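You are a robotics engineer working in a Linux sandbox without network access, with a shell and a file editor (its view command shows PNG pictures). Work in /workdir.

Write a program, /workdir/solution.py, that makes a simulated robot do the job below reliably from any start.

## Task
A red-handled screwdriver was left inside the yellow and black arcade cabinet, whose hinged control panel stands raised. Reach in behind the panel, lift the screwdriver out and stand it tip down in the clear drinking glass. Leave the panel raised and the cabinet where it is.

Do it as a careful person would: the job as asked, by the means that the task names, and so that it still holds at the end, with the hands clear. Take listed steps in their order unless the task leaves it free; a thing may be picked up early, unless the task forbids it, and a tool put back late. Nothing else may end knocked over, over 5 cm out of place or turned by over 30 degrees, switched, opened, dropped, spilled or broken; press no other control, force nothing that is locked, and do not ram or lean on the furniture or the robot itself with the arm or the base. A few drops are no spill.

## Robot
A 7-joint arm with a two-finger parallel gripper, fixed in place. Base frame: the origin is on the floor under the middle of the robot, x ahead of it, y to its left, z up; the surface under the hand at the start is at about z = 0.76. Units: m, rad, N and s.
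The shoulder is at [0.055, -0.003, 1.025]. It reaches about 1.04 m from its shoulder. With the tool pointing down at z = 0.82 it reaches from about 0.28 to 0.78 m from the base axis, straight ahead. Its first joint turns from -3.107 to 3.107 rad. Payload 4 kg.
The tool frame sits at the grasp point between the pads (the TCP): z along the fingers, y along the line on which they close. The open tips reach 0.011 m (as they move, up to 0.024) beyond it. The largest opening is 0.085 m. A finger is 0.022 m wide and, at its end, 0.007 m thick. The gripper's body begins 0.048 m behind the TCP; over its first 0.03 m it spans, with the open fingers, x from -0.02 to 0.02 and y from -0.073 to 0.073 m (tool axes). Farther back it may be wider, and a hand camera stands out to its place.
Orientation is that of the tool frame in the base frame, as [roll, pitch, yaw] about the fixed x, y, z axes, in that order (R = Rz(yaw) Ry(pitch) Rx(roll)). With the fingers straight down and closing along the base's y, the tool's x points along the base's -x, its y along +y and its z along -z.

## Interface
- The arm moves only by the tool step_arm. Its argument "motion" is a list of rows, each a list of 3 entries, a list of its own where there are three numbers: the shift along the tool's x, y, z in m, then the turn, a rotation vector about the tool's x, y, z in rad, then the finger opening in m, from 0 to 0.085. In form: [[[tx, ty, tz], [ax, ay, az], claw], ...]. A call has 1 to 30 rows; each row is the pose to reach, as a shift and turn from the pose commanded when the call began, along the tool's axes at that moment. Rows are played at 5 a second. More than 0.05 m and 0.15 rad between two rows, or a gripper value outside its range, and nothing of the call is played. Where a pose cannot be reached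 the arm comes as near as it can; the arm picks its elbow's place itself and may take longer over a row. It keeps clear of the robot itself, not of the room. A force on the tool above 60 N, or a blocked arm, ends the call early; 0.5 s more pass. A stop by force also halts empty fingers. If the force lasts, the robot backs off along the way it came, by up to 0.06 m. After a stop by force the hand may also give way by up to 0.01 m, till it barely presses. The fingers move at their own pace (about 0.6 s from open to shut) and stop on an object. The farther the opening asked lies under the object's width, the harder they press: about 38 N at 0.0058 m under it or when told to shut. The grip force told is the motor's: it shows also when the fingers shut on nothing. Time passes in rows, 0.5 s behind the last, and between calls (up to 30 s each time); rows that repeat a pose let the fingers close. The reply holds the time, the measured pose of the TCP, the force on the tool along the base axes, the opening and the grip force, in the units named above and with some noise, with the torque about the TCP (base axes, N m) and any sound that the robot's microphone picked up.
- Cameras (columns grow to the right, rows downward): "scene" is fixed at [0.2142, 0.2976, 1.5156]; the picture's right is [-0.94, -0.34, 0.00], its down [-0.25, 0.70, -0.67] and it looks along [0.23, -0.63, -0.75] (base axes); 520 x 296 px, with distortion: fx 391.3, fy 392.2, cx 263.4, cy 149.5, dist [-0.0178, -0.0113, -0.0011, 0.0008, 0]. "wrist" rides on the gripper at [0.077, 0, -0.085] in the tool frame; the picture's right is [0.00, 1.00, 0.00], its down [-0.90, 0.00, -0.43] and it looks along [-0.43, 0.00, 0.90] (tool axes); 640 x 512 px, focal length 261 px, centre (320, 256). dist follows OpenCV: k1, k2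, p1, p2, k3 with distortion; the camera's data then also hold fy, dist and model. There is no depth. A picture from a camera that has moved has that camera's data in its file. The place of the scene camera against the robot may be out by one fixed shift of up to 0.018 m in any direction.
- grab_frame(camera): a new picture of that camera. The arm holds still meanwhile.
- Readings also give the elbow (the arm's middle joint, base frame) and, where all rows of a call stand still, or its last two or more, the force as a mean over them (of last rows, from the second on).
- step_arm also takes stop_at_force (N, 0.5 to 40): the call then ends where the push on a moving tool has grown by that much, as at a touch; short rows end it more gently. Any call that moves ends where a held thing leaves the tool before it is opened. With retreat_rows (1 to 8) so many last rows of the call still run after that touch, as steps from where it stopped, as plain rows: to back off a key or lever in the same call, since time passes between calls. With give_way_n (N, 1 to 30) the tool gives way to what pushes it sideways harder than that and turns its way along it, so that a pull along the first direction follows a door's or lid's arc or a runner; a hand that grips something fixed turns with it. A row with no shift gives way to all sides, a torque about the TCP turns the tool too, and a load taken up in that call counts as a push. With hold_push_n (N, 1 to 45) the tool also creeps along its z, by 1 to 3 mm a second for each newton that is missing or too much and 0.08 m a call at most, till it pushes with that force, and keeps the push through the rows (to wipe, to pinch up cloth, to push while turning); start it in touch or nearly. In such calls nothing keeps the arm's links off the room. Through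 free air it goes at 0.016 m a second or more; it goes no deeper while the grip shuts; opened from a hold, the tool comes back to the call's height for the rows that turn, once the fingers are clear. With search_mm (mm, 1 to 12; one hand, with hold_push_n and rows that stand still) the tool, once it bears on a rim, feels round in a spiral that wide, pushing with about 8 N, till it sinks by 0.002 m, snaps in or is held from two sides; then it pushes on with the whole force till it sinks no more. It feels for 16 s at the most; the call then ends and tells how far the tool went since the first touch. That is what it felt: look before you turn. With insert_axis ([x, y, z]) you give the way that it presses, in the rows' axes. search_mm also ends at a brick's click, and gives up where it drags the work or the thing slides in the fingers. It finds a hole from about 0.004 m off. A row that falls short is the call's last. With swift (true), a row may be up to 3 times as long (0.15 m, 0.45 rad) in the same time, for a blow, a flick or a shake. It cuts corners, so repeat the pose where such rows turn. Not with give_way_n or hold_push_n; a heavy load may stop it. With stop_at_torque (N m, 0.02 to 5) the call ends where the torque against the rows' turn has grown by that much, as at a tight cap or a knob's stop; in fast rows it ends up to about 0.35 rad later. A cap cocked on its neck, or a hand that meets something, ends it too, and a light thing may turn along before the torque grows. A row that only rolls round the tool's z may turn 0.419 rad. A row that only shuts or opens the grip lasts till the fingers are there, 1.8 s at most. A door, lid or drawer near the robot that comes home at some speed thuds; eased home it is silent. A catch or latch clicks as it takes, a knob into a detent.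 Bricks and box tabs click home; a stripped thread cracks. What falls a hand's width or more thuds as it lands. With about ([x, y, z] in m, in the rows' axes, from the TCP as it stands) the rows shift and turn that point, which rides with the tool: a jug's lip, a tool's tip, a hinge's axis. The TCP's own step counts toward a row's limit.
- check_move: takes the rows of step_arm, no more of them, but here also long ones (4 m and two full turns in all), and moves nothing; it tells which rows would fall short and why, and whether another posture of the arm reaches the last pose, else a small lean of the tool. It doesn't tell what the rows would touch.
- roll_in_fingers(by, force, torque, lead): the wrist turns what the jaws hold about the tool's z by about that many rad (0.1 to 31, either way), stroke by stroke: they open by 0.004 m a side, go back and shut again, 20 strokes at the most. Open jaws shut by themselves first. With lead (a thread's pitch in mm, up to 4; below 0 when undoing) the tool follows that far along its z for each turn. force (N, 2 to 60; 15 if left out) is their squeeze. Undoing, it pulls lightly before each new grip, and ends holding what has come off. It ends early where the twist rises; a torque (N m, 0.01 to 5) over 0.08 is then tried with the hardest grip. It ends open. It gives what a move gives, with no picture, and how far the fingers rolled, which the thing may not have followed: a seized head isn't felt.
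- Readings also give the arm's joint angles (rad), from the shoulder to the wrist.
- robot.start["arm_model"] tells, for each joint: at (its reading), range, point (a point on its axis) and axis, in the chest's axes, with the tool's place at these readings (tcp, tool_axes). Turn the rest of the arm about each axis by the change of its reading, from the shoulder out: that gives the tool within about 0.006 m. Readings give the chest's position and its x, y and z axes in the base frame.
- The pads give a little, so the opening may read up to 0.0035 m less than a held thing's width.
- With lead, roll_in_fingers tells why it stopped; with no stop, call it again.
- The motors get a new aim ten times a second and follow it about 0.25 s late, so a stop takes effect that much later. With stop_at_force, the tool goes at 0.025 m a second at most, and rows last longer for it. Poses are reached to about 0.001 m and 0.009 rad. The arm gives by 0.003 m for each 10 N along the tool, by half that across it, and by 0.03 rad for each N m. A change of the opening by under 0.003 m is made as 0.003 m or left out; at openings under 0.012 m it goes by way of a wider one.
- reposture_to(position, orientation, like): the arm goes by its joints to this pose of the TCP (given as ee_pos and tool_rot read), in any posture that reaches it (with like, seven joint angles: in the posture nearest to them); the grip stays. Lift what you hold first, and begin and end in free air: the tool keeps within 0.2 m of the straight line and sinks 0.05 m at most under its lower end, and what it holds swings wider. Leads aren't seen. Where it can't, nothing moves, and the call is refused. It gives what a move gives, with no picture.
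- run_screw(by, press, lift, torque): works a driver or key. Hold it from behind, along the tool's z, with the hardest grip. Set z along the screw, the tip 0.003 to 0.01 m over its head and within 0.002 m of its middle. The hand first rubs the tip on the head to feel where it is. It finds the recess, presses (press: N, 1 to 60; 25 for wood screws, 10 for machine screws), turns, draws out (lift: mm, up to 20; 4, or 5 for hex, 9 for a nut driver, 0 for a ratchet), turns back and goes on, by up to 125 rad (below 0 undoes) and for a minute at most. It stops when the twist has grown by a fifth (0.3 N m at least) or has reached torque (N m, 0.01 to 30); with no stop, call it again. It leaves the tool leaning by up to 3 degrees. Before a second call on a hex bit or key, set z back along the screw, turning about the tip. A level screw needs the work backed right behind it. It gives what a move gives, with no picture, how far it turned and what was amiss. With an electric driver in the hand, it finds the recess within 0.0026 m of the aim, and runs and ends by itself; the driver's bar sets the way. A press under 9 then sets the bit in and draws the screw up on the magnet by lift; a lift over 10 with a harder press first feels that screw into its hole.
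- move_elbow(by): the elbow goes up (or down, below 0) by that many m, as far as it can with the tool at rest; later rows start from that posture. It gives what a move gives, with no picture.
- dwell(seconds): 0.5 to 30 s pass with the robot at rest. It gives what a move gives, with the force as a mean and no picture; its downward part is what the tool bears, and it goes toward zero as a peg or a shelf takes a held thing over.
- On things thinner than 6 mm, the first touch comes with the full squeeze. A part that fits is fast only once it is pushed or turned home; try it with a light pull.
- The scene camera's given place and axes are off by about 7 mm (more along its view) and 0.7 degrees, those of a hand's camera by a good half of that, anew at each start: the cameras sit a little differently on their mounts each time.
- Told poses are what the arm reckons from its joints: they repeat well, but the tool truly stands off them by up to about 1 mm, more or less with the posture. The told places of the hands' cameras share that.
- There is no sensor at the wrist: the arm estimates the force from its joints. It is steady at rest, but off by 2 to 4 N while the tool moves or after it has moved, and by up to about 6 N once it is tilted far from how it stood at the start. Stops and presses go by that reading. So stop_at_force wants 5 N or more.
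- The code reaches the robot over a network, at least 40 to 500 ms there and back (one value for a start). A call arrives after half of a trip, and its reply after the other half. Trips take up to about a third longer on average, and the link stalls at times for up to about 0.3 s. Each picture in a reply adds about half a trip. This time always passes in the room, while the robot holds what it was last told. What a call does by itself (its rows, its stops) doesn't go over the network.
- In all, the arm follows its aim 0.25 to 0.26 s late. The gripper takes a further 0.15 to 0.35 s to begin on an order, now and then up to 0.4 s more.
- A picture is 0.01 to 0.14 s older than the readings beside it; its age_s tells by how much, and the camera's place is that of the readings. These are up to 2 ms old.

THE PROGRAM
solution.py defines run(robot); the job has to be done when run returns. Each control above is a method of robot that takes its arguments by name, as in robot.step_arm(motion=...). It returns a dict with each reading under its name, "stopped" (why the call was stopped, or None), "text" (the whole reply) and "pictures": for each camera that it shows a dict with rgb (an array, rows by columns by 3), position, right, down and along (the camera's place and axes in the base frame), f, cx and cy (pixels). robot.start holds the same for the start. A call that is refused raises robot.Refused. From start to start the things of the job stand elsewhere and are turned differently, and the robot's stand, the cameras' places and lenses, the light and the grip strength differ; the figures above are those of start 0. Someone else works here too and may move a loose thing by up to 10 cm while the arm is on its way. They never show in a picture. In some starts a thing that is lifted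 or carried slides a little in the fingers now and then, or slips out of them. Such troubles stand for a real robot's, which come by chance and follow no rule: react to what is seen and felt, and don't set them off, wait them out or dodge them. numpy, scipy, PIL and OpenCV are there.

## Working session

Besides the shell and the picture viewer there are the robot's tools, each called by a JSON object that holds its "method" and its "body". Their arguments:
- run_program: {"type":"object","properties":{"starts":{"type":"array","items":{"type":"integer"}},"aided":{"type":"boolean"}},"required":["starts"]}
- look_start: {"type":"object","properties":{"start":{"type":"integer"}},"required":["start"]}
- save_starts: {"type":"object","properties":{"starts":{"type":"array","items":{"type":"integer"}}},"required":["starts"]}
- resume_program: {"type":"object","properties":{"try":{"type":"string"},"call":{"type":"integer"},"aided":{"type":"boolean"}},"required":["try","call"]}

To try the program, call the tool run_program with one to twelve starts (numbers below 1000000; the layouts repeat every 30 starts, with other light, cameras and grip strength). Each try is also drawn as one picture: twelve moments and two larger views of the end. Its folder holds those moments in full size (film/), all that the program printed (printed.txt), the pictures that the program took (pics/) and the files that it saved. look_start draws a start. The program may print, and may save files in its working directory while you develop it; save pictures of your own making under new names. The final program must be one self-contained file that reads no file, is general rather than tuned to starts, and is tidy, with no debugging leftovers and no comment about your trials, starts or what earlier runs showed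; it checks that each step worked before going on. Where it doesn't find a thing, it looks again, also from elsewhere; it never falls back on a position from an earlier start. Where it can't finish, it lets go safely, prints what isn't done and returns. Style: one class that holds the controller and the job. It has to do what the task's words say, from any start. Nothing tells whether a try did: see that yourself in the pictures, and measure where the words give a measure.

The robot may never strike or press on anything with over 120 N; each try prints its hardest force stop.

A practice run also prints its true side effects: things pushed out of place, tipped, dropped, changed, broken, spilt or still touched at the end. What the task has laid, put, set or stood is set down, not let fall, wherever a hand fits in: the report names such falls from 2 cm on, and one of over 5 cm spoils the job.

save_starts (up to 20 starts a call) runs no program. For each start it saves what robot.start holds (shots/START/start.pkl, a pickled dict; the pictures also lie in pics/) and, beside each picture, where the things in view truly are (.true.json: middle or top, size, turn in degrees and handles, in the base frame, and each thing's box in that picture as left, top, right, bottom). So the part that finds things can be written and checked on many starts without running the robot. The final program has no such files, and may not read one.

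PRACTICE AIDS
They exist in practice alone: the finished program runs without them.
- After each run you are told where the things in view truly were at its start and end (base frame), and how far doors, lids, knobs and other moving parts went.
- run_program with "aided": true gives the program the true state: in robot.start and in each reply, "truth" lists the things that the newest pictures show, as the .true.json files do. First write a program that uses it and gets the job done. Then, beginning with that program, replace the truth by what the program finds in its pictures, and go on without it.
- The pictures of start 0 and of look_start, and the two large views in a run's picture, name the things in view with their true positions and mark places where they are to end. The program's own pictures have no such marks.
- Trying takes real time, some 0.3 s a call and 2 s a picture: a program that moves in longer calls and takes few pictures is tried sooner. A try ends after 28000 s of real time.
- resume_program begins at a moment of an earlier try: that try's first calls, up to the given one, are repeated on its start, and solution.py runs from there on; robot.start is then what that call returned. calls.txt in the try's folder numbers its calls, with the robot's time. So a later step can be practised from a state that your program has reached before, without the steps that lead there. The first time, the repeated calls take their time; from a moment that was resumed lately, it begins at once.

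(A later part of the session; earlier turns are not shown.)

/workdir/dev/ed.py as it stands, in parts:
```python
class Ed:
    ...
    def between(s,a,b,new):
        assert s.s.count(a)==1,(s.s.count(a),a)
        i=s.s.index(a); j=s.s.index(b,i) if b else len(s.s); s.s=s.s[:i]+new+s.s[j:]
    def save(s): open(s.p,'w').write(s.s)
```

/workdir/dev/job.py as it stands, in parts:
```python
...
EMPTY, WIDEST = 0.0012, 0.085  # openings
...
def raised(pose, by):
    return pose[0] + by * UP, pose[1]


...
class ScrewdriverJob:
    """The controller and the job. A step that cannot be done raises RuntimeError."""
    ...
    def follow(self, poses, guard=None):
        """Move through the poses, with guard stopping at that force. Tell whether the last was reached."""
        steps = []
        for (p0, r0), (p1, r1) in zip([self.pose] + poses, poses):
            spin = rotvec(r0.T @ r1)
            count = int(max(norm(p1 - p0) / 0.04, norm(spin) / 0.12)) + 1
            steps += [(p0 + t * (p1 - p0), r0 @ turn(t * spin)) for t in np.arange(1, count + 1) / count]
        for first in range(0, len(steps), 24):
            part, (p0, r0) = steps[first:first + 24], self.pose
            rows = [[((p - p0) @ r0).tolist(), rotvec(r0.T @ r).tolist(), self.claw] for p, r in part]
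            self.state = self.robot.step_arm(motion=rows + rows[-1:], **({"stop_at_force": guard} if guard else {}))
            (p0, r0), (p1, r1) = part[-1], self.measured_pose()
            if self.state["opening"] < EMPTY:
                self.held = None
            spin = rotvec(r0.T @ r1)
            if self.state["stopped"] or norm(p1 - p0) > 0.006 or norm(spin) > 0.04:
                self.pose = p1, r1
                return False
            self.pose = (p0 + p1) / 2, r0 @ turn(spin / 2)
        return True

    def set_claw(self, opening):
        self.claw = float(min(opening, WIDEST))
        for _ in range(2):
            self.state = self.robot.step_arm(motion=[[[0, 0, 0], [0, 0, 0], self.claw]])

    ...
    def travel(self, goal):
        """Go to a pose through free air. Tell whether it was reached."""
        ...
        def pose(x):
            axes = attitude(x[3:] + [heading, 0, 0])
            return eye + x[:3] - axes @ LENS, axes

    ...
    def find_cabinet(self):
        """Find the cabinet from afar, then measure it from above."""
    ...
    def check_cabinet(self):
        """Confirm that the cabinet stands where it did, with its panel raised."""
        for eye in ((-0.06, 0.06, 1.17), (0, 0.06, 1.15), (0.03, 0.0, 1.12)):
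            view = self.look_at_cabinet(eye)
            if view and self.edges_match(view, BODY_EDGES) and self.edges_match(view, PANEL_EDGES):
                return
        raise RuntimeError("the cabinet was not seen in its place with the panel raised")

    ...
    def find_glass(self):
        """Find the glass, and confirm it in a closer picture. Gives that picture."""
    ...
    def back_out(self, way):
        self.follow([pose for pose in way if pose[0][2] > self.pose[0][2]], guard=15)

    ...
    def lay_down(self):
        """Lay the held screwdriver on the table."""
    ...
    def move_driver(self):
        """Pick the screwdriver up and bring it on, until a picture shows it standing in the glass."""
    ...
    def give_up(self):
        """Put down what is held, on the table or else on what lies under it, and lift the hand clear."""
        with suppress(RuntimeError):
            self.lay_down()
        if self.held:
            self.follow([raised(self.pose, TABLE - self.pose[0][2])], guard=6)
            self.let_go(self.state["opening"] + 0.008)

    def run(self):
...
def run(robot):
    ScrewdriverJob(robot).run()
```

```bash
cd /workdir && sed -n 790,1122p dev/job.py; cat dev/tail.py
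```

```text
        """Look for the screwdriver where it is likely to be, then in the cabinet, then over the table."""
        places = [(p[:2], 1.06) for p in likely]
        places += [(self.from_cabinet([u, v, 0])[:2], 1.1) for u, v in ((0.06, 0.04), (0.04, -0.06), (0.02, 0.11))]
        for place, height in places + [(p, 1.17) for p in self.search_places()]:
            for _ in range(2):
                view = self.look_down(place, height)
                seen = self.see_driver(view) if view else None
                if seen is None:
                    break
                if height <= 1.1 and norm(seen[0][:2] - place) < 0.12:
                    self.driver = seen
                    return
                place, height = (seen[0] + 0.04 * seen[1])[:2], 1.04
        raise RuntimeError("the screwdriver was not found")

    # ------------------------------------------------------------------------------ grasping

    @staticmethod
    def grasp_pose(driver, hold, angles, gap):
        """Pose and opening for a grasp at that place, turned by (skew, roll, pitch), the tips just off the floor."""
        rear, axis = driver
        axes = attitude(np.add(angles, [azimuth(axis), 0, 0]))
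        s = np.linspace(0, LENGTH, 68)
        local, r = np.outer(s - hold, axis @ axes), radius(s)
        between = abs(local[:, 0]) < PAD + r * abs(axis @ axes[:, 1])
        low, high = (local[:, 1] - r)[between].min(), (local[:, 1] + r)[between].max()
        claw = min(high - low + 2 * gap, WIDEST)
        middle = rear + hold * axis + axes[:, 1] * (low + high) / 2
        lowest = min(finger_tip(w) * axes[2, 2] - PAD * abs(axes[2, 0]) - (w / 2 + 0.007) * abs(axes[2, 1])
                     for w in (claw, 2 * radius(hold)))
        floor = rear[2] + BELLY * axis[2] - radius(BELLY)
        advance = min((floor + 0.0015 - lowest - middle[2]) / axes[2, 2], -0.01)
        return (middle + advance * axes[:, 2], axes), claw, finger_tip(0) + advance

    @staticmethod
    def gripped(driver, hold, pose):
        """The screwdriver in tool coordinates, once the closing fingers have turned it in line with them."""
        position, axes = pose
        axis = unit(driver[1] @ axes * [1, 0, 1])
        return (driver[0] + hold * driver[1] - position) @ axes * [1, 0, 1] - hold * axis, axis

    def grasps(self, driver):
        """Grasps as (hold, angles, gap), the best first: by the end of the handle if there is room."""
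        def cost(angles, hold, gap):
            pose, claw, depth = self.grasp_pose(driver, hold, angles, gap)
            rear, axis = self.gripped(driver, hold, pose)
            swung = self.clearance(pose, rear + np.outer([0, RED_TO, LENGTH], axis)) - 0.005
            room = min(self.clearance(pose, self.body(claw)), swung, 0.015)
            awkward = 0.002 * abs(np.sin(angles[0])) + 0.002 * abs(angles[1]) + 0.001 * abs(angles[2] - HANDLE_PITCH)
            return HOLDS[hold] + awkward + strain(pose) + 2 * max(0, 0.004 - depth, claw - 0.07) - room

        def best(hold, gap, skew, pitch=(-0.6, 0.75)):
            fit = optimize.differential_evolution(cost, [skew, (-0.35, 0.35), pitch], (hold, gap),
                                                  maxiter=30, popsize=10, seed=0, polish=False)
            return fit.fun, (hold, fit.x, gap)

        if driver[1][2] > 0.9:
            yield best(NECK, 0.014, (-np.pi, np.pi), (0.95, 1.1))[1]
            return
        misfit, grasp = best(HANDLE_HOLD, 0.009, (-0.56, 0.56))
        if misfit < -0.01:
            yield grasp
        for skew in (0.56, 1.1):
            options = [best(hold, 0.0045, (flip - skew, flip + skew)) for flip in (0, np.pi) for hold in HOLDS]
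            yield from (grasp for misfit, grasp in sorted(options, key=lambda option: option[0]) if misfit < 0.004)

    def plan_grasp(self, driver):
        """The first grasp with a clear way to it, else the clearest: its hold, angles, opening and that way."""
        options = []
        for hold, angles, gap in self.grasps(driver):
            pose, claw, _ = self.grasp_pose(driver, hold, angles, gap)
            angles = angles + [azimuth(driver[1]), 0, 0]
            way = self.way_out(pose[0], angles, self.body(claw), driver)
            room = min(self.clearance(step, self.body(claw)) for step in way)
            if room > 0.001:
                options.append((-room, (hold, angles, claw, way)))
            if room > 0.003:
                break
        if not options:
            raise RuntimeError("there is no room to grasp the screwdriver")
        return cheapest(options)

    def way_out(self, start, angles, body, driver=None):
        """Poses from a grasp upward, bent to keep the body clear of everything, the driver included if given."""
        covered = self.cabinet_distance(start + np.outer(span(0, 0.2, 0.02), UP)).min() < FAR
        heights = start[2] + np.r_[np.arange(8) * 0.005, np.arange(0.04, 0.235 if covered else 0.165, 0.01)]
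        scale, rises = np.array([1000, 1000, 100, 100, 100]), 1000 * np.diff(heights)[:, None]
        first = np.r_[start[:2], angles] * scale

        def distance(points):
            others = self.distance(points)
            return 1000 * (others if driver is None else np.minimum(others, 3 * driver_distance(points, driver)))

        def unpack(y):
            x = np.vstack([first, y.reshape(-1, 5)])
            return x, np.column_stack([x[:, :2] / 1000, heights]), attitude(x[:, 2:] / 100)

        def cost(y):
            x, places, axes = unpack(y)
            levers = body @ axes.transpose(0, 2, 1)
            crowding = np.exp(-distance(levers + places[:, None]) / 0.7)
            total = crowding.sum(axis=1)
            nearness = 10 * total ** (0.7 / 4)
            i, k = np.nonzero(crowding > 1e-3 * total[:, None])
            close = levers[i, k] + places[i]
            push = np.column_stack([distance(close - e) - distance(close + e) for e in 0.0005 * np.eye(3)]) / 0.001
            push *= (crowding[i, k] * nearness[i] / total[i] / 4)[:, None]
            arm = places - WRIST * axes[:, :, 2] - SHOULDER
            stretch = 1000 * np.maximum(norm(arm, axis=1) - REACH, 0)
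            force = 100 * stretch[:, None] * unit(arm)
            torque = np.cross(-WRIST * axes[:, :, 2], force)
            np.add.at(force, i, push)
            np.add.at(torque, i, np.cross(levers[i, k], push))
            ahead = np.array([level(a) for a in x[:, 2] / 100])
            gradient = np.column_stack([force[:, :2], torque[:, 2], (torque * ahead).sum(axis=1),
                                        (torque * axes[:, :, 1]).sum(axis=1)]) / scale
            slant = np.diff(x, axis=0) / rises
            gradient[1:] += 0.3 * slant
            gradient[:-1] -= 0.3 * slant
            return nearness.sum() + 0.05 * stretch @ stretch + 0.15 * np.sum(slant ** 2 * rises), gradient[1:].ravel()

        fit = optimize.minimize(cost, np.tile(first, len(rises)), jac=True, method="L-BFGS-B",
                                options={"maxiter": 60, "ftol": 1e-4})
        return list(zip(*unpack(fit.x)[1:]))

    def unchanged(self, grasp):
        """Look again. Tell whether the screwdriver lies where it did and the glass leaves room for the grasp."""
        view = self.look()
        self.check_glass(view)
        (rear, axis), self.driver = self.driver, self.see_driver(view)
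        if self.driver is None or self.clearance(grasp, self.body()) < -0.002:
            return False
        shifts = self.driver[0] - rear + np.outer([BELLY, RED_TO], self.driver[1] - axis)
        return norm(shifts[:, :2], axis=1).max() < 0.0036 and abs(shifts @ grasp[1][:, 1]).max() < 0.0018

    def back_out(self, way):
        self.follow([pose for pose in way if pose[0][2] > self.pose[0][2]], guard=15)

    def pick_up(self):
        """Grasp the screwdriver where it was seen and lift it clear. If that works, it is then held."""
        driver = self.driver
        hold, angles, claw, way = self.plan_grasp(driver)
        self.set_claw(claw)
        if not self.travel(way[-1]):
            return
        if not (self.follow(way[:11:-1], guard=8) and self.unchanged(way[0])):
            return self.back_out(way)
        self.driver = None
        self.follow(way[11::-1], guard=8)
        if self.pose[0][2] > way[0][0][2] + 0.004:
            return self.back_out(way)
        self.set_claw(0.0)
        if abs(self.state["opening"] - 2 * radius(hold)) > 0.006 or self.state["opening"] < EMPTY:
            self.set_claw(claw)
            return self.back_out(way)
        self.held = self.gripped(driver, hold, self.measured_pose())
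        body = self.body()
        lift = self.way_out(way[0][0], angles, body)
        if min(self.clearance(pose, body) for pose in lift[1:]) < 0:
            lift = way
        if self.follow(lift[1:], guard=10):
            return
        if self.held and self.state["stopped"]:  # caught on something: put it back
            self.follow([pose for pose in lift[::-1] if pose[0][2] < self.pose[0][2]], guard=8)
            self.held, lift = None, way
            self.set_claw(claw)
        self.back_out(lift)

    def check_hold(self, view):
        """Measure how the screwdriver sits in the fingers. Tell whether it was seen there."""
        position, axes = view["tool"]
        seen = self.see_near(view, [(position + axes @ self.held[0], axes @ self.held[1])], (0.01, 0.001, 0.005))
        if seen:
            self.held = (seen[0] - position) @ axes, seen[1] @ axes
        return seen is not None

    def let_go(self, opening):
        self.held = None
        self.set_claw(opening)
        self.follow([raised(self.pose, 0.08)], guard=10)

    # ------------------------------------------------------------------------- laying it down

    def plan_lay_down(self):
        """A pose that lays the held screwdriver on bare table, where its handle can be taken; None if none."""
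        labels, _ = ndimage.label(ndimage.binary_opening(self.bare, iterations=3))
        around = labels[(norm(MAP - self.glass, axis=2) < 0.2) & (labels > 0)]
        if not around.size:
            return None
        room = ndimage.distance_transform_edt(labels == np.bincount(around).argmax()) * MAP_STEP
        body, (rear, axis) = self.body(), self.held
        flat = triad(unit(level(0) - SLOPE * UP), -UP) @ triad(axis, UP).T
        height = TABLE + 0.0005 - (body @ flat[2]).min()
        places = MAP[::4, ::4][room[::4, ::4] > 0.04]
        headings = np.arange(24) * np.pi / 12
        costs = []
        for heading in headings:
            stations = places[:, None] + np.outer(span(0, LENGTH, 0.03) - HANDLE_HOLD, level(heading)[:2])
            beside_glass = norm(stations - self.glass, axis=2) - 0.07
            margin = np.minimum(sample(room.T, (stations + 1) / MAP_STEP), beside_glass).min(axis=1)
            costs.append(0.15 * norm(places - self.pose[0][:2], axis=1) - np.minimum(margin, 0.06) + (margin < 0.03))
        best = 0.5, None
        for h, p in zip(*np.unravel_index(np.argsort(costs, axis=None), np.shape(costs))):
            if costs[h][p] >= best[0]:
                break
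            axes = turn(headings[h] * UP) @ flat
            pose = on_plane(places[p] - (axes @ (rear + HANDLE_HOLD * axis))[:2], height), axes
            regrasp = on_plane(places[p], TABLE + 0.025), attitude([headings[h], 0, HANDLE_PITCH])
            cost = costs[h][p] + 10 * sum(strain(raised(q, by)) for q in (pose, regrasp) for by in (0, 0.16))
            if cost < best[0]:
                cost += 5 * sum(max(0, 0.05 - self.clearance(q, body)) for q in (pose, regrasp))
                best = min(best, (cost, pose), key=lambda option: option[0])
        return best[1]

    def lay_down(self):
        """Lay the held screwdriver on the table."""
        for place in self.search_places():
            pose = self.plan_lay_down() if self.held else None
            view = self.look_down(place, 1.17) if self.held and not pose else None
            if view:
                self.note_table(view)
            if pose and self.travel(raised(pose, 0.2)) and self.held:
                view, before = self.look(), driver_points(self.held)
                self.check_glass(view)
                self.check_hold(view)
                slid = norm(driver_points(self.held) - before, axis=1).max() > 0.012
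                if not slid and self.clearance(pose, self.body()) > 0.02 and self.follow([raised(pose, 0.03)], guard=8):
                    self.follow([raised(pose, -0.001)], guard=6)
                    return self.let_go(self.state["opening"] + 0.022)
        if self.held:
            raise RuntimeError("no place was reached to lay the screwdriver down")

    # ----------------------------------------------------------------- standing it in the glass

    def check_glass(self, view):
        """Note where a picture shows the glass. Tell whether it does."""
        seen = self.see_glass(view)
        if seen is None or norm(seen - self.glass) > 0.13:
            return False
        self.glass = seen
        return True

    def tip_in_glass(self, axes, height):
        """The pose that holds the tip so high over the glass's bottom, the handle coming down next to the rim."""
        pointing = axes @ self.held[1]
        aside = unit(pointing[:2]) * (0.08 * norm(pointing[:2]) / -pointing[2] - 0.022) * (height < 0.08)
        return on_plane(self.glass + aside, GLASS_BOTTOM + height) - axes @ (self.held[0] + LENGTH * self.held[1]), axes

    def plan_insertion(self):
        """Tool axes with which the tip reaches the bottom, the hand clear of the rim; None if there are none."""
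        hand, options = hand_points(45), []
        for lean in (0.42, 0.28):
            for bearing in np.arange(36) * np.pi / 18:
                axes = triad(leaning(lean, bearing), level(bearing)) @ triad(self.held[1], UP).T
                inside, over = self.tip_in_glass(axes, 0), self.tip_in_glass(axes, 0.11)
                if self.clearance(inside, hand) > 0.005:
                    gaps = self.clearance(over, hand), self.clearance(inside, hand[hand[:, 2] < -0.06])
                    crowding = sum(max(0, 0.04 - gap) for gap in gaps)
                    change = norm(rotvec(self.pose[1].T @ axes))
                    options.append((strain(inside) + strain(over) + crowding + 0.002 * change - 0.01 * lean, axes))
        return cheapest(options)

    def stand_in_glass(self):
        """Lower the screwdriver into the glass and let go, if it is held so that this can be done."""
        for _ in range(6):
            axes = self.plan_insertion() if self.held else None
            if axes is None:
                return
            over = self.tip_in_glass(axes, 0.11)
            if not (self.travel(over) and self.held):
                continue
            view = self.look()
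            if not self.check_hold(view):
                return
            if not self.check_glass(view):
                self.find_glass()
            elif norm(self.tip_in_glass(axes, 0.11)[0] - over[0]) < 0.02 and self.lower_tip(axes):
                return self.let_go(0.045)

    def lower_tip(self, axes):
        """From over the glass to its bottom, with a look halfway. Comes up again unless it gets there."""
        over, hand = self.tip_in_glass(axes, 0.11), hand_points(45)
        if self.follow([over, self.tip_in_glass(axes, 0.045)], guard=6) and self.held:
            view = self.look()
            if self.check_glass(view) and self.check_hold(view):
                inside = self.tip_in_glass(axes, 0)
                if norm((inside[0] - self.pose[0])[:2]) < 0.015 and self.clearance(inside, hand) > 0.002:
                    self.follow([inside], guard=6)
                    if self.held and self.pose[0][2] < inside[0][2] + 0.012:
                        return True
        self.follow([over], guard=15)
        return False

    # ------------------------------------------------------------------------------- the job

    def move_driver(self):
        """Pick the screwdriver up and bring it on, until a picture shows it standing in the glass."""
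        likely = []
        for _ in range(30):
            if not self.driver:
                self.find_driver(likely)
            self.pick_up()
            self.stand_in_glass()
            self.lay_down()
            likely = [self.pose[0]]
            if norm(self.pose[0][:2] - self.glass) < 0.1 and self.stands_in_glass(self.find_glass()):
                return
        raise RuntimeError("the screwdriver could not be brought into the glass")

    def give_up(self):
        """Put down what is held, on the table or else on what lies under it, and lift the hand clear."""
        with suppress(RuntimeError):
            self.lay_down()
        if self.held:
            self.follow([raised(self.pose, TABLE - self.pose[0][2])], guard=6)
            self.let_go(self.state["opening"] + 0.008)

    def run(self):
        try:
            self.set_claw(0.04)
            self.find_cabinet()
            self.find_glass()
            self.move_driver()
            print("The screwdriver stands tip down in the glass.")
            self.check_cabinet()
            print("The cabinet stands in its place with the panel raised.")
        except (RuntimeError, self.robot.Refused) as problem:
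            print(f"Not done: {problem}.")
            self.give_up()


def run(robot):
    ScrewdriverJob(robot).run()


# ---- development only
import pickle, time, traceback
np.set_printoptions(precision=4, suppress=True, linewidth=220)
def _fmt(x):
    if isinstance(x, dict): return 'V%d' % x.get('n', -1)
    if isinstance(x, list) and len(x) > 4: return '[%d]' % len(x)
    if isinstance(x, (tuple, list)): return '(' + ','.join(_fmt(a) for a in x) + ')'
    if isinstance(x, np.ndarray): return 'R' if x.shape == (3, 3) else ('A' if x.size > 10 else '[' + ' '.join('%.4f' % a for a in x.ravel()) + ']')
    return '%.4f' % x if isinstance(x, float) else str(x)
class _Robot:
    def __init__(s, r, log): s.r = r; s.log = log; s.start = r.start; s.Refused = r.Refused; s.n = 0; s.truth = None
    def __getattr__(s, name):
        def call(**kw):
            out = getattr(s.r, name)(**kw); s.n += 1; s.truth = out.get('truth')
            if name in ('step_arm', 'reposture_to'):
                s.log('    #%d t%.1f' % (s.n, out['t']), len(kw.get('motion', '')), kw.get('stop_at_force', ''), out['ee_pos'], 'F', out['ft_force'], 'w', out['opening'], 'q', np.round(out['joint angles'], 2).tolist(), 'e', np.round(out['elbow'], 2).tolist())
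                if out['stopped'] or 'reach' in out['text']: s.log('!! STOP', out['stopped'], '|', out['text'][:260].replace('\n', ' '))
            return out
        return call
class Debug(ScrewdriverJob):
    def __init__(s, robot):
        s.f = open('log.txt', 'w'); s.views = []
        super().__init__(_Robot(robot, s.log))
    def log(s, *a): print(*a, file=s.f, flush=True)
    def look(s, camera='wrist'):
        v = super().look(camera); v['n'] = len(s.views); t = s.robot.truth
        t = {} if t is None else {a['name']: a for a in (t if isinstance(t, list) else t['things'])}
        v['dbg'] = dict(cabinet=s.cabinet, mount=s.mount.copy(), glass=s.glass, held=s.held, opening=s.state['opening'], truth=t, call=s.robot.n); s.views.append(v)
        d = t.get('red nut driver'); s.log('  look V%d' % v['n'], camera, '#%d' % s.robot.n, d and (d['centre'], d['tilt']), t.get('rinsing glass', {}).get('centre', ''))
        return v
def _wrap(name):
    def f(s, *a, **k):
        t = time.time(); r = getattr(ScrewdriverJob, name)(s, *a, **k); extra = ''
        if name == 'fit_cabinet': extra = _fmt(s.cabinet) + _fmt(s.mount)
        if name in ('check_hold', 'pick_up'): extra = 'held ' + _fmt(s.held)
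        if name in ('see_driver', 'see_near') and r: extra = 'centre ' + _fmt(r[0] + 0.067 * r[1])
        if name == 'way_out': extra = 'gaps ' + str([round(1000 * float(s.clearance(p, a[2])), 1) for p in r[:16:2]])
        if name == 'see_near' or name == 'plan_grasp': a = ()
        if name != 'travel' or not r: s.log(name, _fmt(a) if name not in ('way_out', 'back_out') else '', '->', _fmt(r), extra, '%.1fs' % (time.time() - t))
        return r
    setattr(Debug, name, f)
for _n in 'match_paint fit_cabinet see_glass see_driver see_near plan_grasp way_out pick_up check_hold plan_lay_down lay_down plan_insertion lower_tip stands_in_glass travel back_out unchanged check_cabinet match_edges square_up'.split():
    if hasattr(ScrewdriverJob, _n): _wrap(_n)
def run(robot):
    j = Debug(robot)
    try: j.run()
    finally: pickle.dump(j.views, open('views.pkl', 'wb')); np.save('bare.npy', np.packbits(j.bare))
```

```bash
cd /workdir && cat dev/lg.sh; ls; ls tries 2>/dev/null | tail -12; for s in 57; do f=$(ls -d */*021*$s* 2>/dev/null | head -1); echo $f; done; W=150 sh dev/lg.sh 21 57 | tail -75
```

```text
# brief logs: lg.sh RUN [starts]
r=$(printf %03d $1); shift
for d in $(if [ $# -gt 0 ]; then for s in "$@"; do echo runs/${r}_start$s; done; else ls -d runs/${r}_start*; fi); do echo "== $d"; grep -v '^    #' $d/log.txt | awk '/^fit_cabinet/{f=$0; if($0!~/False/)next} /^(match_|  look|plan_insertion|way_out|see_near)/{next} {if(f!=""){print f; f=""} print}' | cut -c1-${W:-170}; done
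dev
pics
runs
shots
solution.py
start0
runs/021_start57
== runs/021_start57
square_up () -> None  2.7s
fit_cabinet ([5]) -> True [0.7884 0.3650 1.3067][-0.0005 0.0031 0.0026 0.0065 0.0022 0.0093] 0.3s
see_glass (V7) -> [0.5477 0.3071]  0.3s
see_glass (V8) -> [0.5485 0.3077]  0.4s
see_driver (V9) -> ([0.7271 0.3967 0.7966],[0.7158 0.6970 -0.0431]) centre [0.7750 0.4434 0.7937] 1.1s
plan_grasp () -> (0.0900,[0.3760 -0.0462 0.4480],0.0305,[28])  36.7s
see_glass (V10) -> None  0.3s
see_driver (V10) -> ([0.7274 0.3963 0.7965],[0.7144 0.6975 -0.0556]) centre [0.7753 0.4430 0.7928] 1.0s
unchanged (([0.7842 0.4538 0.8114],R)) -> True  2.5s
pick_up () -> None held ([-0.0799 0.0000 -0.0204],[0.8904 -0.0000 0.4551]) 92.6s
plan_lay_down () -> ([0.3409 0.4558 0.7882],R)  0.1s
see_glass (V11) -> None  0.1s
check_hold (V11) -> False held ([-0.0799 0.0000 -0.0204],[0.8904 -0.0000 0.4551]) 0.0s
!! STOP stopped in row 1: the held thing left the tool; the commanded pose is now the measured one | t: 134.0 ee_pos: [0.3408, 0.4558, 0.9593] tool_ro
lay_down () -> None  24.9s
see_driver (V12) -> ([0.2668 0.4702 0.7736],[-0.9391 0.3388 -0.0571]) centre [0.2039 0.4929 0.7697] 0.7s
plan_grasp () -> (0.0200,[2.7927 -0.0158 0.5488],0.0432,[21])  0.2s
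see_glass (V13) -> None  0.1s
see_driver (V13) -> ([0.2676 0.4698 0.7737],[-0.9392 0.3398 -0.0502]) centre [0.2047 0.4925 0.7703] 0.5s
unchanged (([0.2567 0.4736 0.7876],R)) -> True  1.4s
!! STOP stopped in row 7: the held thing left the tool; the commanded pose is now the measured one | t: 165.2 ee_pos: [0.2568, 0.4737, 0.8204] tool_ro
back_out  -> None  5.0s
pick_up () -> None held None 23.6s
lay_down () -> None  0.0s
see_driver (V14) -> ([0.2669 0.4651 0.7737],[-0.9291 0.3664 -0.0505]) centre [0.2047 0.4897 0.7703] 0.4s
plan_grasp () -> (0.0200,[2.7634 -0.0158 0.5488],0.0432,[21])  0.2s
see_glass (V15) -> None  0.1s
see_driver (V15) -> ([0.2670 0.4644 0.7737],[-0.9285 0.3691 -0.0416]) centre [0.2048 0.4892 0.7710] 0.4s
unchanged (([0.2569 0.4688 0.7879],R)) -> True  1.6s
!! STOP stopped in row 17: the held thing left the tool; the commanded pose is now the measured one | t: 204.9 ee_pos: [0.2574, 0.4693, 0.9131] tool_r
back_out  -> None  2.7s
pick_up () -> None held None 27.0s
lay_down () -> None  0.0s
see_driver (V16) -> ([0.2867 0.4519 0.7737],[-0.9000 0.4335 -0.0445]) centre [0.2264 0.4809 0.7707] 0.4s
plan_grasp () -> (0.0200,[2.6901 -0.0158 0.5488],0.0432,[21])  0.2s
see_glass (V17) -> None  0.1s
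see_driver (V17) -> ([0.2869 0.4516 0.7738],[-0.8996 0.4347 -0.0415]) centre [0.2266 0.4808 0.7710] 0.5s
unchanged (([0.2769 0.4562 0.7880],R)) -> True  1.7s
!! STOP stopped in row 11: the held thing left the tool; the commanded pose is now the measured one | t: 237.7 ee_pos: [0.2774, 0.4566, 0.8546] tool_r
back_out  -> None  4.4s
pick_up () -> None held None 24.6s
lay_down () -> None  0.0s
see_driver (V18) -> ([0.2760 0.4244 0.7736],[-0.8734 0.4841 -0.0533]) centre [0.2175 0.4568 0.7701] 0.6s
plan_grasp () -> (0.0200,[2.6514 0.0114 0.5524],0.0432,[21])  0.2s
see_glass (V19) -> None  0.1s
see_driver (V19) -> ([0.2760 0.4238 0.7735],[-0.8715 0.4884 -0.0430]) centre [0.2176 0.4565 0.7706] 0.4s
unchanged (([0.2669 0.4299 0.7877],R)) -> True  1.2s
pick_up () -> None held ([-0.0166 0.0000 0.0060],[0.8235 0.0000 0.5673]) 24.8s
check_hold (V20) -> True held ([-0.0183 -0.0002 0.0044],[0.8041 0.0053 0.5945]) 0.1s
see_glass (V20) -> [0.5491 0.3075]  0.1s
see_glass (V21) -> [0.5483 0.3081]  0.1s
check_hold (V21) -> True held ([-0.0182 -0.0004 0.0048],[0.8053 0.0086 0.5928]) 0.1s
lower_tip (R) -> True  8.9s
lay_down () -> None  0.0s
see_glass (V22) -> [0.5486 0.3080]  0.1s
stands_in_glass (V22) -> True  1.6s
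check_cabinet () -> None  3.6s
```

```bash
cd /workdir && cat runs/021_start57/printed.txt | head -20; grep -n -B6 -A1 "STOP" runs/021_start57/log.txt | cut -c1-140 | grep "#\|STOP" | head -40; for d in runs/018_* runs/020_* runs/021_*; do echo -n "$(basename $d):$(grep -c 'left the tool' $d/log.txt) "; done
```

```text
The screwdriver stands tip down in the glass.
The cabinet stands in its place with the panel raised.
61-    #38 t132.2 11  [0.3409, 0.456, 0.9885] F [-1.4, -0.5, -1.6] w 0.0039 q [0.55, 0.79, -0.57, 1.06, -0.01, 1.52, 1.88] e [0.32, 0.15, 1.
62-  look V11 wrist #39 None 
66-    #40 t134.0 6 8 [0.3408, 0.4558, 0.9593] F [-0.2, -0.1, 0.1] w 0.0 q [0.55, 0.81, -0.56, 1.12, 0.0, 1.44, 1.89] e [0.32, 0.15, 1.32]
67:!! STOP stopped in row 1: the held thing left the tool; the commanded pose is now the measured one | t: 134.0 ee_pos: [0.3408, 0.4558, 0.
84-    #50 t161.0 13 8 [0.2566, 0.4731, 0.7875] F [0.4, -0.4, 0.2] w 0.0429 q [0.55, 1.0, -0.58, 1.49, -0.06, 0.9, 1.91] e [0.36, 0.18, 1.25
85-    #51 t162.7 1  [0.2565, 0.473, 0.7878] F [0.9, -1.0, 0.0] w 0.0249 q [0.55, 1.0, -0.58, 1.49, -0.06, 0.89, 1.9] e [0.36, 0.18, 1.25]
86-    #52 t163.4 1  [0.2565, 0.473, 0.7878] F [1.0, -0.9, 0.1] w 0.0249 q [0.55, 1.0, -0.58, 1.49, -0.06, 0.89, 1.9] e [0.36, 0.18, 1.25]
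88-    #53 t165.2 21 10 [0.2568, 0.4737, 0.8204] F [0.5, -0.2, -0.3] w 0.0 q [0.54, 0.94, -0.6, 1.48, -0.07, 0.95, 1.88] e [0.35, 0.17, 1.27
89:!! STOP stopped in row 7: the held thing left the tool; the commanded pose is now the measured one | t: 165.2 ee_pos: [0.2568, 0.4737, 0.
90-    #54 t171.2 15 15 [0.2572, 0.4734, 0.9486] F [0.2, -0.2, -0.7] w 0.0 q [0.52, 0.77, -0.66, 1.36, -0.11, 1.22, 1.79] e [0.32, 0.14, 1.3
109-    #64 t196.8 13 8 [0.2575, 0.4684, 0.7881] F [0.2, -0.1, 0.2] w 0.0429 q [0.53, 0.99, -0.6, 1.53, -0.05, 0.86, 1.89] e [0.36, 0.17, 1.
110-    #65 t198.7 1  [0.2573, 0.4684, 0.7881] F [0.7, 0.3, 0.8] w 0.0243 q [0.53, 0.99, -0.6, 1.53, -0.05, 0.86, 1.89] e [0.36, 0.17, 1.26]
111-    #66 t199.4 1  [0.2573, 0.4684, 0.7881] F [0.7, 0.4, 0.8] w 0.0243 q [0.53, 0.99, -0.6, 1.53, -0.05, 0.86, 1.89] e [0.36, 0.17, 1.26]
113-    #67 t204.9 21 10 [0.2574, 0.4693, 0.9131] F [0.1, -0.9, 0.0] w 0.0 q [0.51, 0.8, -0.64, 1.43, -0.11, 1.12, 1.81] e [0.32, 0.14, 1.32
114:!! STOP stopped in row 17: the held thing left the tool; the commanded pose is now the measured one | t: 204.9 ee_pos: [0.2574, 0.4693, 
115-    #68 t207.1 5 15 [0.2565, 0.4691, 0.9482] F [-1.4, 0.5, 0.1] w 0.0 q [0.51, 0.75, -0.66, 1.39, -0.12, 1.2, 1.78] e [0.31, 0.13, 1.34]
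134-    #78 t232.6 13 8 [0.2768, 0.4561, 0.7878] F [-1.0, 0.4, 0.7] w 0.0435 q [0.49, 0.97, -0.57, 1.55, -0.09, 0.84, 1.89] e [0.37, 0.16, 1
135-    #79 t233.8 1  [0.2772, 0.456, 0.7879] F [-0.6, 0.6, 0.1] w 0.0249 q [0.48, 0.97, -0.58, 1.56, -0.09, 0.83, 1.9] e [0.37, 0.15, 1.26]
136-    #80 t234.5 1  [0.2771, 0.456, 0.7879] F [-0.7, 0.6, 0.0] w 0.0249 q [0.48, 0.97, -0.58, 1.56, -0.09, 0.83, 1.9] e [0.37, 0.15, 1.26]
138-    #81 t237.7 21 10 [0.2774, 0.4566, 0.8546] F [-0.7, 1.1, -0.4] w 0.0 q [0.46, 0.86, -0.61, 1.52, -0.11, 0.96, 1.84] e [0.35, 0.14, 1.
139:!! STOP stopped in row 11: the held thing left the tool; the commanded pose is now the measured one | t: 237.7 ee_pos: [0.2774, 0.4566, 
140-    #82 t242.2 11 15 [0.2767, 0.4556, 0.9481] F [0.3, 1.1, -0.8] w 0.0 q [0.45, 0.73, -0.66, 1.43, -0.14, 1.16, 1.78] e [0.31, 0.11, 1.3
018_start14:4 018_start15:0 018_start16:0 018_start18:0 018_start21:1 018_start5:0 018_start7:2 020_start17:2 020_start19:2 020_start20:0 020_start22:0 020_start23:0 020_start24:0 020_start26:0 020_start29:0 021_start31:1 021_start32:1 021_start37:1 021_start42:0 021_start44:2 021_start55:0 021_start57:4 021_start58:2 
```

```bash
cd /workdir && cp dev/job.py dev/job_v3.py && cat dev/ed.py && python - <<'E'
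p='dev/job.py'; s=open(p).read()
def rep(a,b):
    global s
    assert s.count(a)==1,a
    s=s.replace(a,b)
rep('''            if self.state["opening"] < EMPTY:
                self.held = None
            spin''','''            if self.held and self.state["opening"] < EMPTY:
                print("The screwdriver slipped out of the fingers.")
                self.held = None
            spin''')
rep('''    def run(self):
        try:
            self.set_claw(0.04)
            self.find_cabinet()
            self.find_glass()
            self.move_driver()
            print("The screwdriver stands tip down in the glass.")
            self.check_cabinet()
            print("The cabinet stands in its place with the panel raised.")
        except (RuntimeError, self.robot.Refused) as problem:
            print(f"Not done: {problem}.")
            self.give_up()
''','''    def run(self):
        pending = "standing the screwdriver in the glass"
        try:
            self.set_claw(0.04)
            self.find_cabinet()
            self.find_glass()
            self.move_driver()
            print("The screwdriver stands tip down in the glass.")
            pending = "confirming that the cabinet is as it was"
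            self.check_cabinet()
            print("The cabinet stands in its place with the panel raised.")
        except (RuntimeError, ValueError, self.robot.Refused) as problem:
            print(f"Not done: {pending} ({problem}).")
            self.give_up()
''')
open(p,'w').write(s)
E
cat dev/mock.py | head -60; cat runs/021_start55/calls.txt | sed -n 28,46p | cut -c1-100
```

```text
class Ed:
    def __init__(s,p='dev/job.py'): s.p=p; s.s=open(p).read()
    def rep(s,a,b):
        assert s.s.count(a)==1,(s.s.count(a),a)
        s.s=s.s.replace(a,b)
    def between(s,a,b,new):
        assert s.s.count(a)==1,(s.s.count(a),a)
        i=s.s.index(a); j=s.s.index(b,i) if b else len(s.s); s.s=s.s[:i]+new+s.s[j:]
    def save(s): open(s.p,'w').write(s.s)
"""Kinematic mock: flow and planners with perception replaced by the truth (real pictures are still run through the perception code)."""
import sys; sys.path.insert(0,'dev')
import pickle,time,glob
from job import *
np.set_printoptions(precision=3,suppress=True,linewidth=200)
PIC=pickle.load(open('runs/010_start4/views.pkl','rb'))
class Robot:
    class Refused(Exception): pass
    def __init__(s,k,cab,glass,driver):
        s.start=pickle.load(open(f'shots/{k}/start.pkl','rb')); s.p=np.array(s.start['ee_pos']); s.R=Rotation.from_euler('xyz',s.start['tool_rot']).as_matrix()
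        s.w=0.085; s.cab=cab; s.glass=glass; s.driver=driver; s.held=None; s.q7=s.start['joint angles'][6]; s.n=0; s.trace=[]; s.slip=[]
    def step_arm(s,motion,**k):
        assert 1<=len(motion)<=30; s.n+=1; p0,R0=s.p,s.R; last=(np.zeros(3),np.eye(3))
        for t,a,w in motion:
            assert 0<=w<=0.085 and norm(np.array(t)-last[0])<=0.05 and norm(rotvec(last[1].T@turn(a)))<=0.15; last=(np.array(t),turn(a))
            s.p,s.R=p0+R0@t,R0@turn(a); q=posture((s.p,s.R))[2]; s.q7=q+2*np.pi*round((s.q7-q)/2/np.pi); s.trace.append((s.p,s.R,s.w,s.q7))
        if s.held is not None:
            s.driver=(s.p+s.R@s.held[0],s.R@s.held[1])
            if w>s.w: s.held=None
        if s.held is None:
            s.w=w; h=(s.p-s.driver[0])@s.driver[1]
            if w==0 and driver_distance(s.p,s.driver)<0.02: s.held=((s.driver[0]-s.p)@s.R,s.driver[1]@s.R); s.w=2*radius(h)
        return {'ee_pos':s.p,'tool_rot':Rotation.from_matrix(s.R).as_euler('xyz'),'opening':s.w,'stopped':None,'joint angles':[0]*6+[s.q7],'ft_force':[0,0,0]}
    def reposture_to(s,position,orientation,like): raise s.Refused()
    def grab_frame(s,camera):
        v=dict(PIC[8] if camera=='wrist' else PIC[0]); v.pop('tool',None)
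        if camera=='wrist': v['right'],v['down'],v['along']=(s.R@LENS_AXES).T; v['position']=s.p+s.R@LENS
        return {'pictures':{camera:v}}
class Mock(ScrewdriverJob):
    def match_paint(s,v): return s.robot.cab.copy()
    def match_edges(s,v): return s.robot.cab.copy()
    def fit_cabinet(s,v): return True
    def edges_match(s,*a): super().edges_match(*a); return True
    def see_glass(s,v): super().see_glass(v); return s.robot.glass if s.shown(v,s.project(v,on_plane(s.robot.glass,RIM_HEIGHT))) else None
    def see_driver(s,v):
        super().see_driver(v); d=s.robot.driver; return d if (abs(s.project(v,d[0]+0.05*d[1])-[320,190])<[310,180]).all() and abs(d[1][2])<0.3 else None
    def see_near(s,v,*a): super().see_near(v,*a); return s.robot.driver
    def note_table(s,v):
        u=(MAP-s.cabinet[:2])@level(s.cabinet[2]-np.radians(30))[:2]; s.bare|=s.shown(v,s.project(v,on_plane(MAP,TABLE)))&(u<-0.14)&(u>-0.42)
    def let_go(s,w): print('  let go at',s.pose[0],'tip',s.robot.driver[0]+LENGTH*s.robot.driver[1]); super().let_go(w)
    def plan_grasp(s,d): r=super().plan_grasp(d); print('  grasp',r[:3]); return r
LAY={0:((0.616,-0.301,30),(0.393,-0.07)),12:((0.616,-0.601,30),(0.318,-0.431)),25:((0.251,0.666,120),(0.018,0.365)),27:((0.79,0.365,75),(0.549,0.307)),2:((0.616,-0.351,30),(0.255,-0.166)),8:((0.666,-0.251,30),(0.435,-0.146))}
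def world(k,uvh=(0.0145,0.0672,-np.pi/6)):
    (x,y,a),g=LAY[k]; cab=np.array([x,y,np.radians(a)]); R=turn(cab[2]*UP)
    return Robot(k,cab,np.array(g),(R@[uvh[0],uvh[1],0.7968]+[x,y,0],unit(level(cab[2]+uvh[2])-SLOPE*UP)))
if __name__=='__main__':
    for k in map(int,sys.argv[1:]):
        r=world(k); t=time.time(); j=Mock(r); j.run()
        print(k,'calls',r.n,'max strain %.3f'%max(strain(a[:2]) for a in r.trace),'max q7 %.2f'%max(abs(a[3]) for a in r.trace),'%.0fs'%(time.time()-t))
28 86.9 s grab_frame
29 91.4 s step_arm
30 92.6 s step_arm
31 93.3 s step_arm
32 103.0 s step_arm
33 105.0 s step_arm
34 111.5 s step_arm
35 114.5 s step_arm
36 114.5 s grab_frame
37 122.3 s step_arm
38 124.3 s step_arm
39 125.5 s step_arm
40 126.2 s step_arm
41 130.2 s step_arm
42 136.0 s step_arm
43 136.1 s grab_frame
44 137.9 s step_arm
45 138.7 s step_arm
46 144.4 s step_arm
```

```bash
cd /workdir && python - <<'E'
import sys; sys.path.insert(0,'dev')
from ed import Ed
e=Ed()
e.rep('''        self.bare = np.zeros''','''        self.pick = None  # of the last pick-up: the way of the empty hand, that of the lift, and the opening
        self.bare = np.zeros''')
e.between('''        if self.follow(lift[1:], guard=10):
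            return
''','''    def check_hold''','''        self.pick = way, lift, claw
        if self.follow(lift[1:], guard=10):
            return
        if self.held and self.state["stopped"]:  # caught on something
            return self.put_back()
        self.back_out(lift)

    def put_back(self):
        """From somewhere along the last lift, return the screwdriver to where it lay and take the hand away."""
        way, lift, claw = self.pick
        self.follow([pose for pose in lift[::-1] if pose[0][2] < self.pose[0][2]], guard=8)
        self.held = None
        self.set_claw(claw)
        self.back_out(way)

''')
e.between('''    def give_up(self):''','''    def run(self):''','''    def give_up(self):
        """Put down what is held, on the table or else where it was taken from."""
        with suppress(RuntimeError):
            self.lay_down()
        if self.held:
            self.travel(self.pick[1][-1])
            self.put_back()

''')
e.save()
E
awk 'length>120' dev/job.py; cat dev/job.py > solution.py; cat >> solution.py <<'E'

ScrewdriverJob.plan_lay_down = lambda self: None
ScrewdriverJob.search_places0 = ScrewdriverJob.search_places
ScrewdriverJob.search_places = lambda self: list(self.search_places0())[:2]
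E
python dev/mock.py 0 | tail -3
```

```text
The screwdriver stands tip down in the glass.
The cabinet stands in its place with the panel raised.
0 calls 48 max strain 0.023 max q7 2.45 16s
```

{"method": "run_program", "body": {"starts": [55], "aided": true}}

```text
start 55: the program ran to its end; ended at 146 s after 48 calls; force stops 0; side effects: none; picture: runs/022_start55/film.png
truly, at the start (base frame, m): red nut driver middle [0.186, 0.711, 0.793], turned 0.0 degrees; beaker top [0.018, 0.365, 0.772], turned 49.0 degrees; rinsing glass middle [0.018, 0.365, 0.806], turned 49.0 degrees; nippers handle middle [-0.167, 0.603, 0.767], turned to -0.0 degrees (shut 0.0, open 14.0); blue nippers middle [-0.158, 0.632, 0.767], turned -39.0 degrees; circuit board middle [-0.098, 0.659, 0.769], turned 52.0 degrees; coin button middle [0.03, 0.679, 0.875], slid to -0.0 (shut 0.0, open 0.003); video plug middle [-0.125, 0.691, 0.768], turned 52.0 degrees
truly, at the end (base frame, m): red nut driver middle [0.188, 0.713, 0.799], turned -28.0 degrees; beaker top [0.018, 0.365, 0.772], turned 49.0 degrees; arcade cabinet middle [0.197, 0.759, 0.959], turned 30.0 degrees; arcade control panel middle [0.251, 0.651, 0.893], turned to 75.0 degrees (shut 0.0, open 75.0); arcade service door middle [0.147, 0.849, 0.962], turned to 0.0 degrees (shut 0.0, open 100.0); joystick middle [0.205, 0.576, 0.888], turned to -0.9 degrees (shut 0.0, open -12.0); coin button middle [0.03, 0.679, 0.875], slid to -0.0 (shut 0.0, open 0.003); screen link lead middle [-0.014, 0.786, 0.988]; thin white cable middle [-0.029, 0.818, 0.865]; speaker cord middle [0.417, 0.894, 1.056]; barrel plug middle [-0.067, 0.719, 0.767], turned -49.0 degrees; usb extension cable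 middle [0.477, 0.733, 0.769], turned -121.0 degrees; circuit board middle [-0.098, 0.659, 0.769], turned 52.0 degrees; board power plug middle [-0.11, 0.702, 0.767], turned 52.0 degrees; cream masking tape middle [0.393, 1.019, 0.932], turned 0.0 degrees; video plug middle [-0.125, 0.691, 0.768], turned 52.0 degrees
truly, parts that move: nippers handle turns from 0 (shut) to 14 (open) degrees: -0 at the start, -0 to -0 on the way, -0 at the end; coin button slides from 0 (shut) to 3 (open) mm: -0 at the start, -0 to -0 on the way, -0 at the end; joystick turns from 0 (shut) to -12 (open) degrees: -0.9 at the start, -0.9 to -0.9 on the way, -0.9 at the end; arcade control panel turns from 0 (shut) to 75 (open) degrees: 75 at the start, 75 to 75 on the way, 75 at the end; y button slides from 0 (shut) to 3 (open) mm: -0 at the start, -0 to -0 on the way, -0 at the end; x button slides from 0 (shut) to 3 (open) mm: -0 at the start, -0 to -0 on the way, -0 at the end; b button slides from 0 (shut) to 3 (open) mm: -0 at the start, -0 to -0 on the way, -0 at the end; a button slides from 0 (shut) to 3 (open) mm: -0 at the start, -0 to -0 on the way, -0 at the end
Not done: standing the screwdriver in the glass (no place was reached to lay the screwdriver down).
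```

```bash
cd /workdir && cp dev/job.py solution.py && python -m pyflakes solution.py 2>/dev/null; python -c "import ast;ast.parse(open('solution.py').read())" && grep -n "open(\|pickle\|truth\|print(" solution.py; md5sum solution.py
```

```text
328:                print("The screwdriver slipped out of the fingers.")
1123:            print("The screwdriver stands tip down in the glass.")
1126:            print("The cabinet stands in its place with the panel raised.")
1128:            print(f"Not done: {pending} ({problem}).")
8c439153e1a1a0f82496158d7b65f55e  solution.py
```

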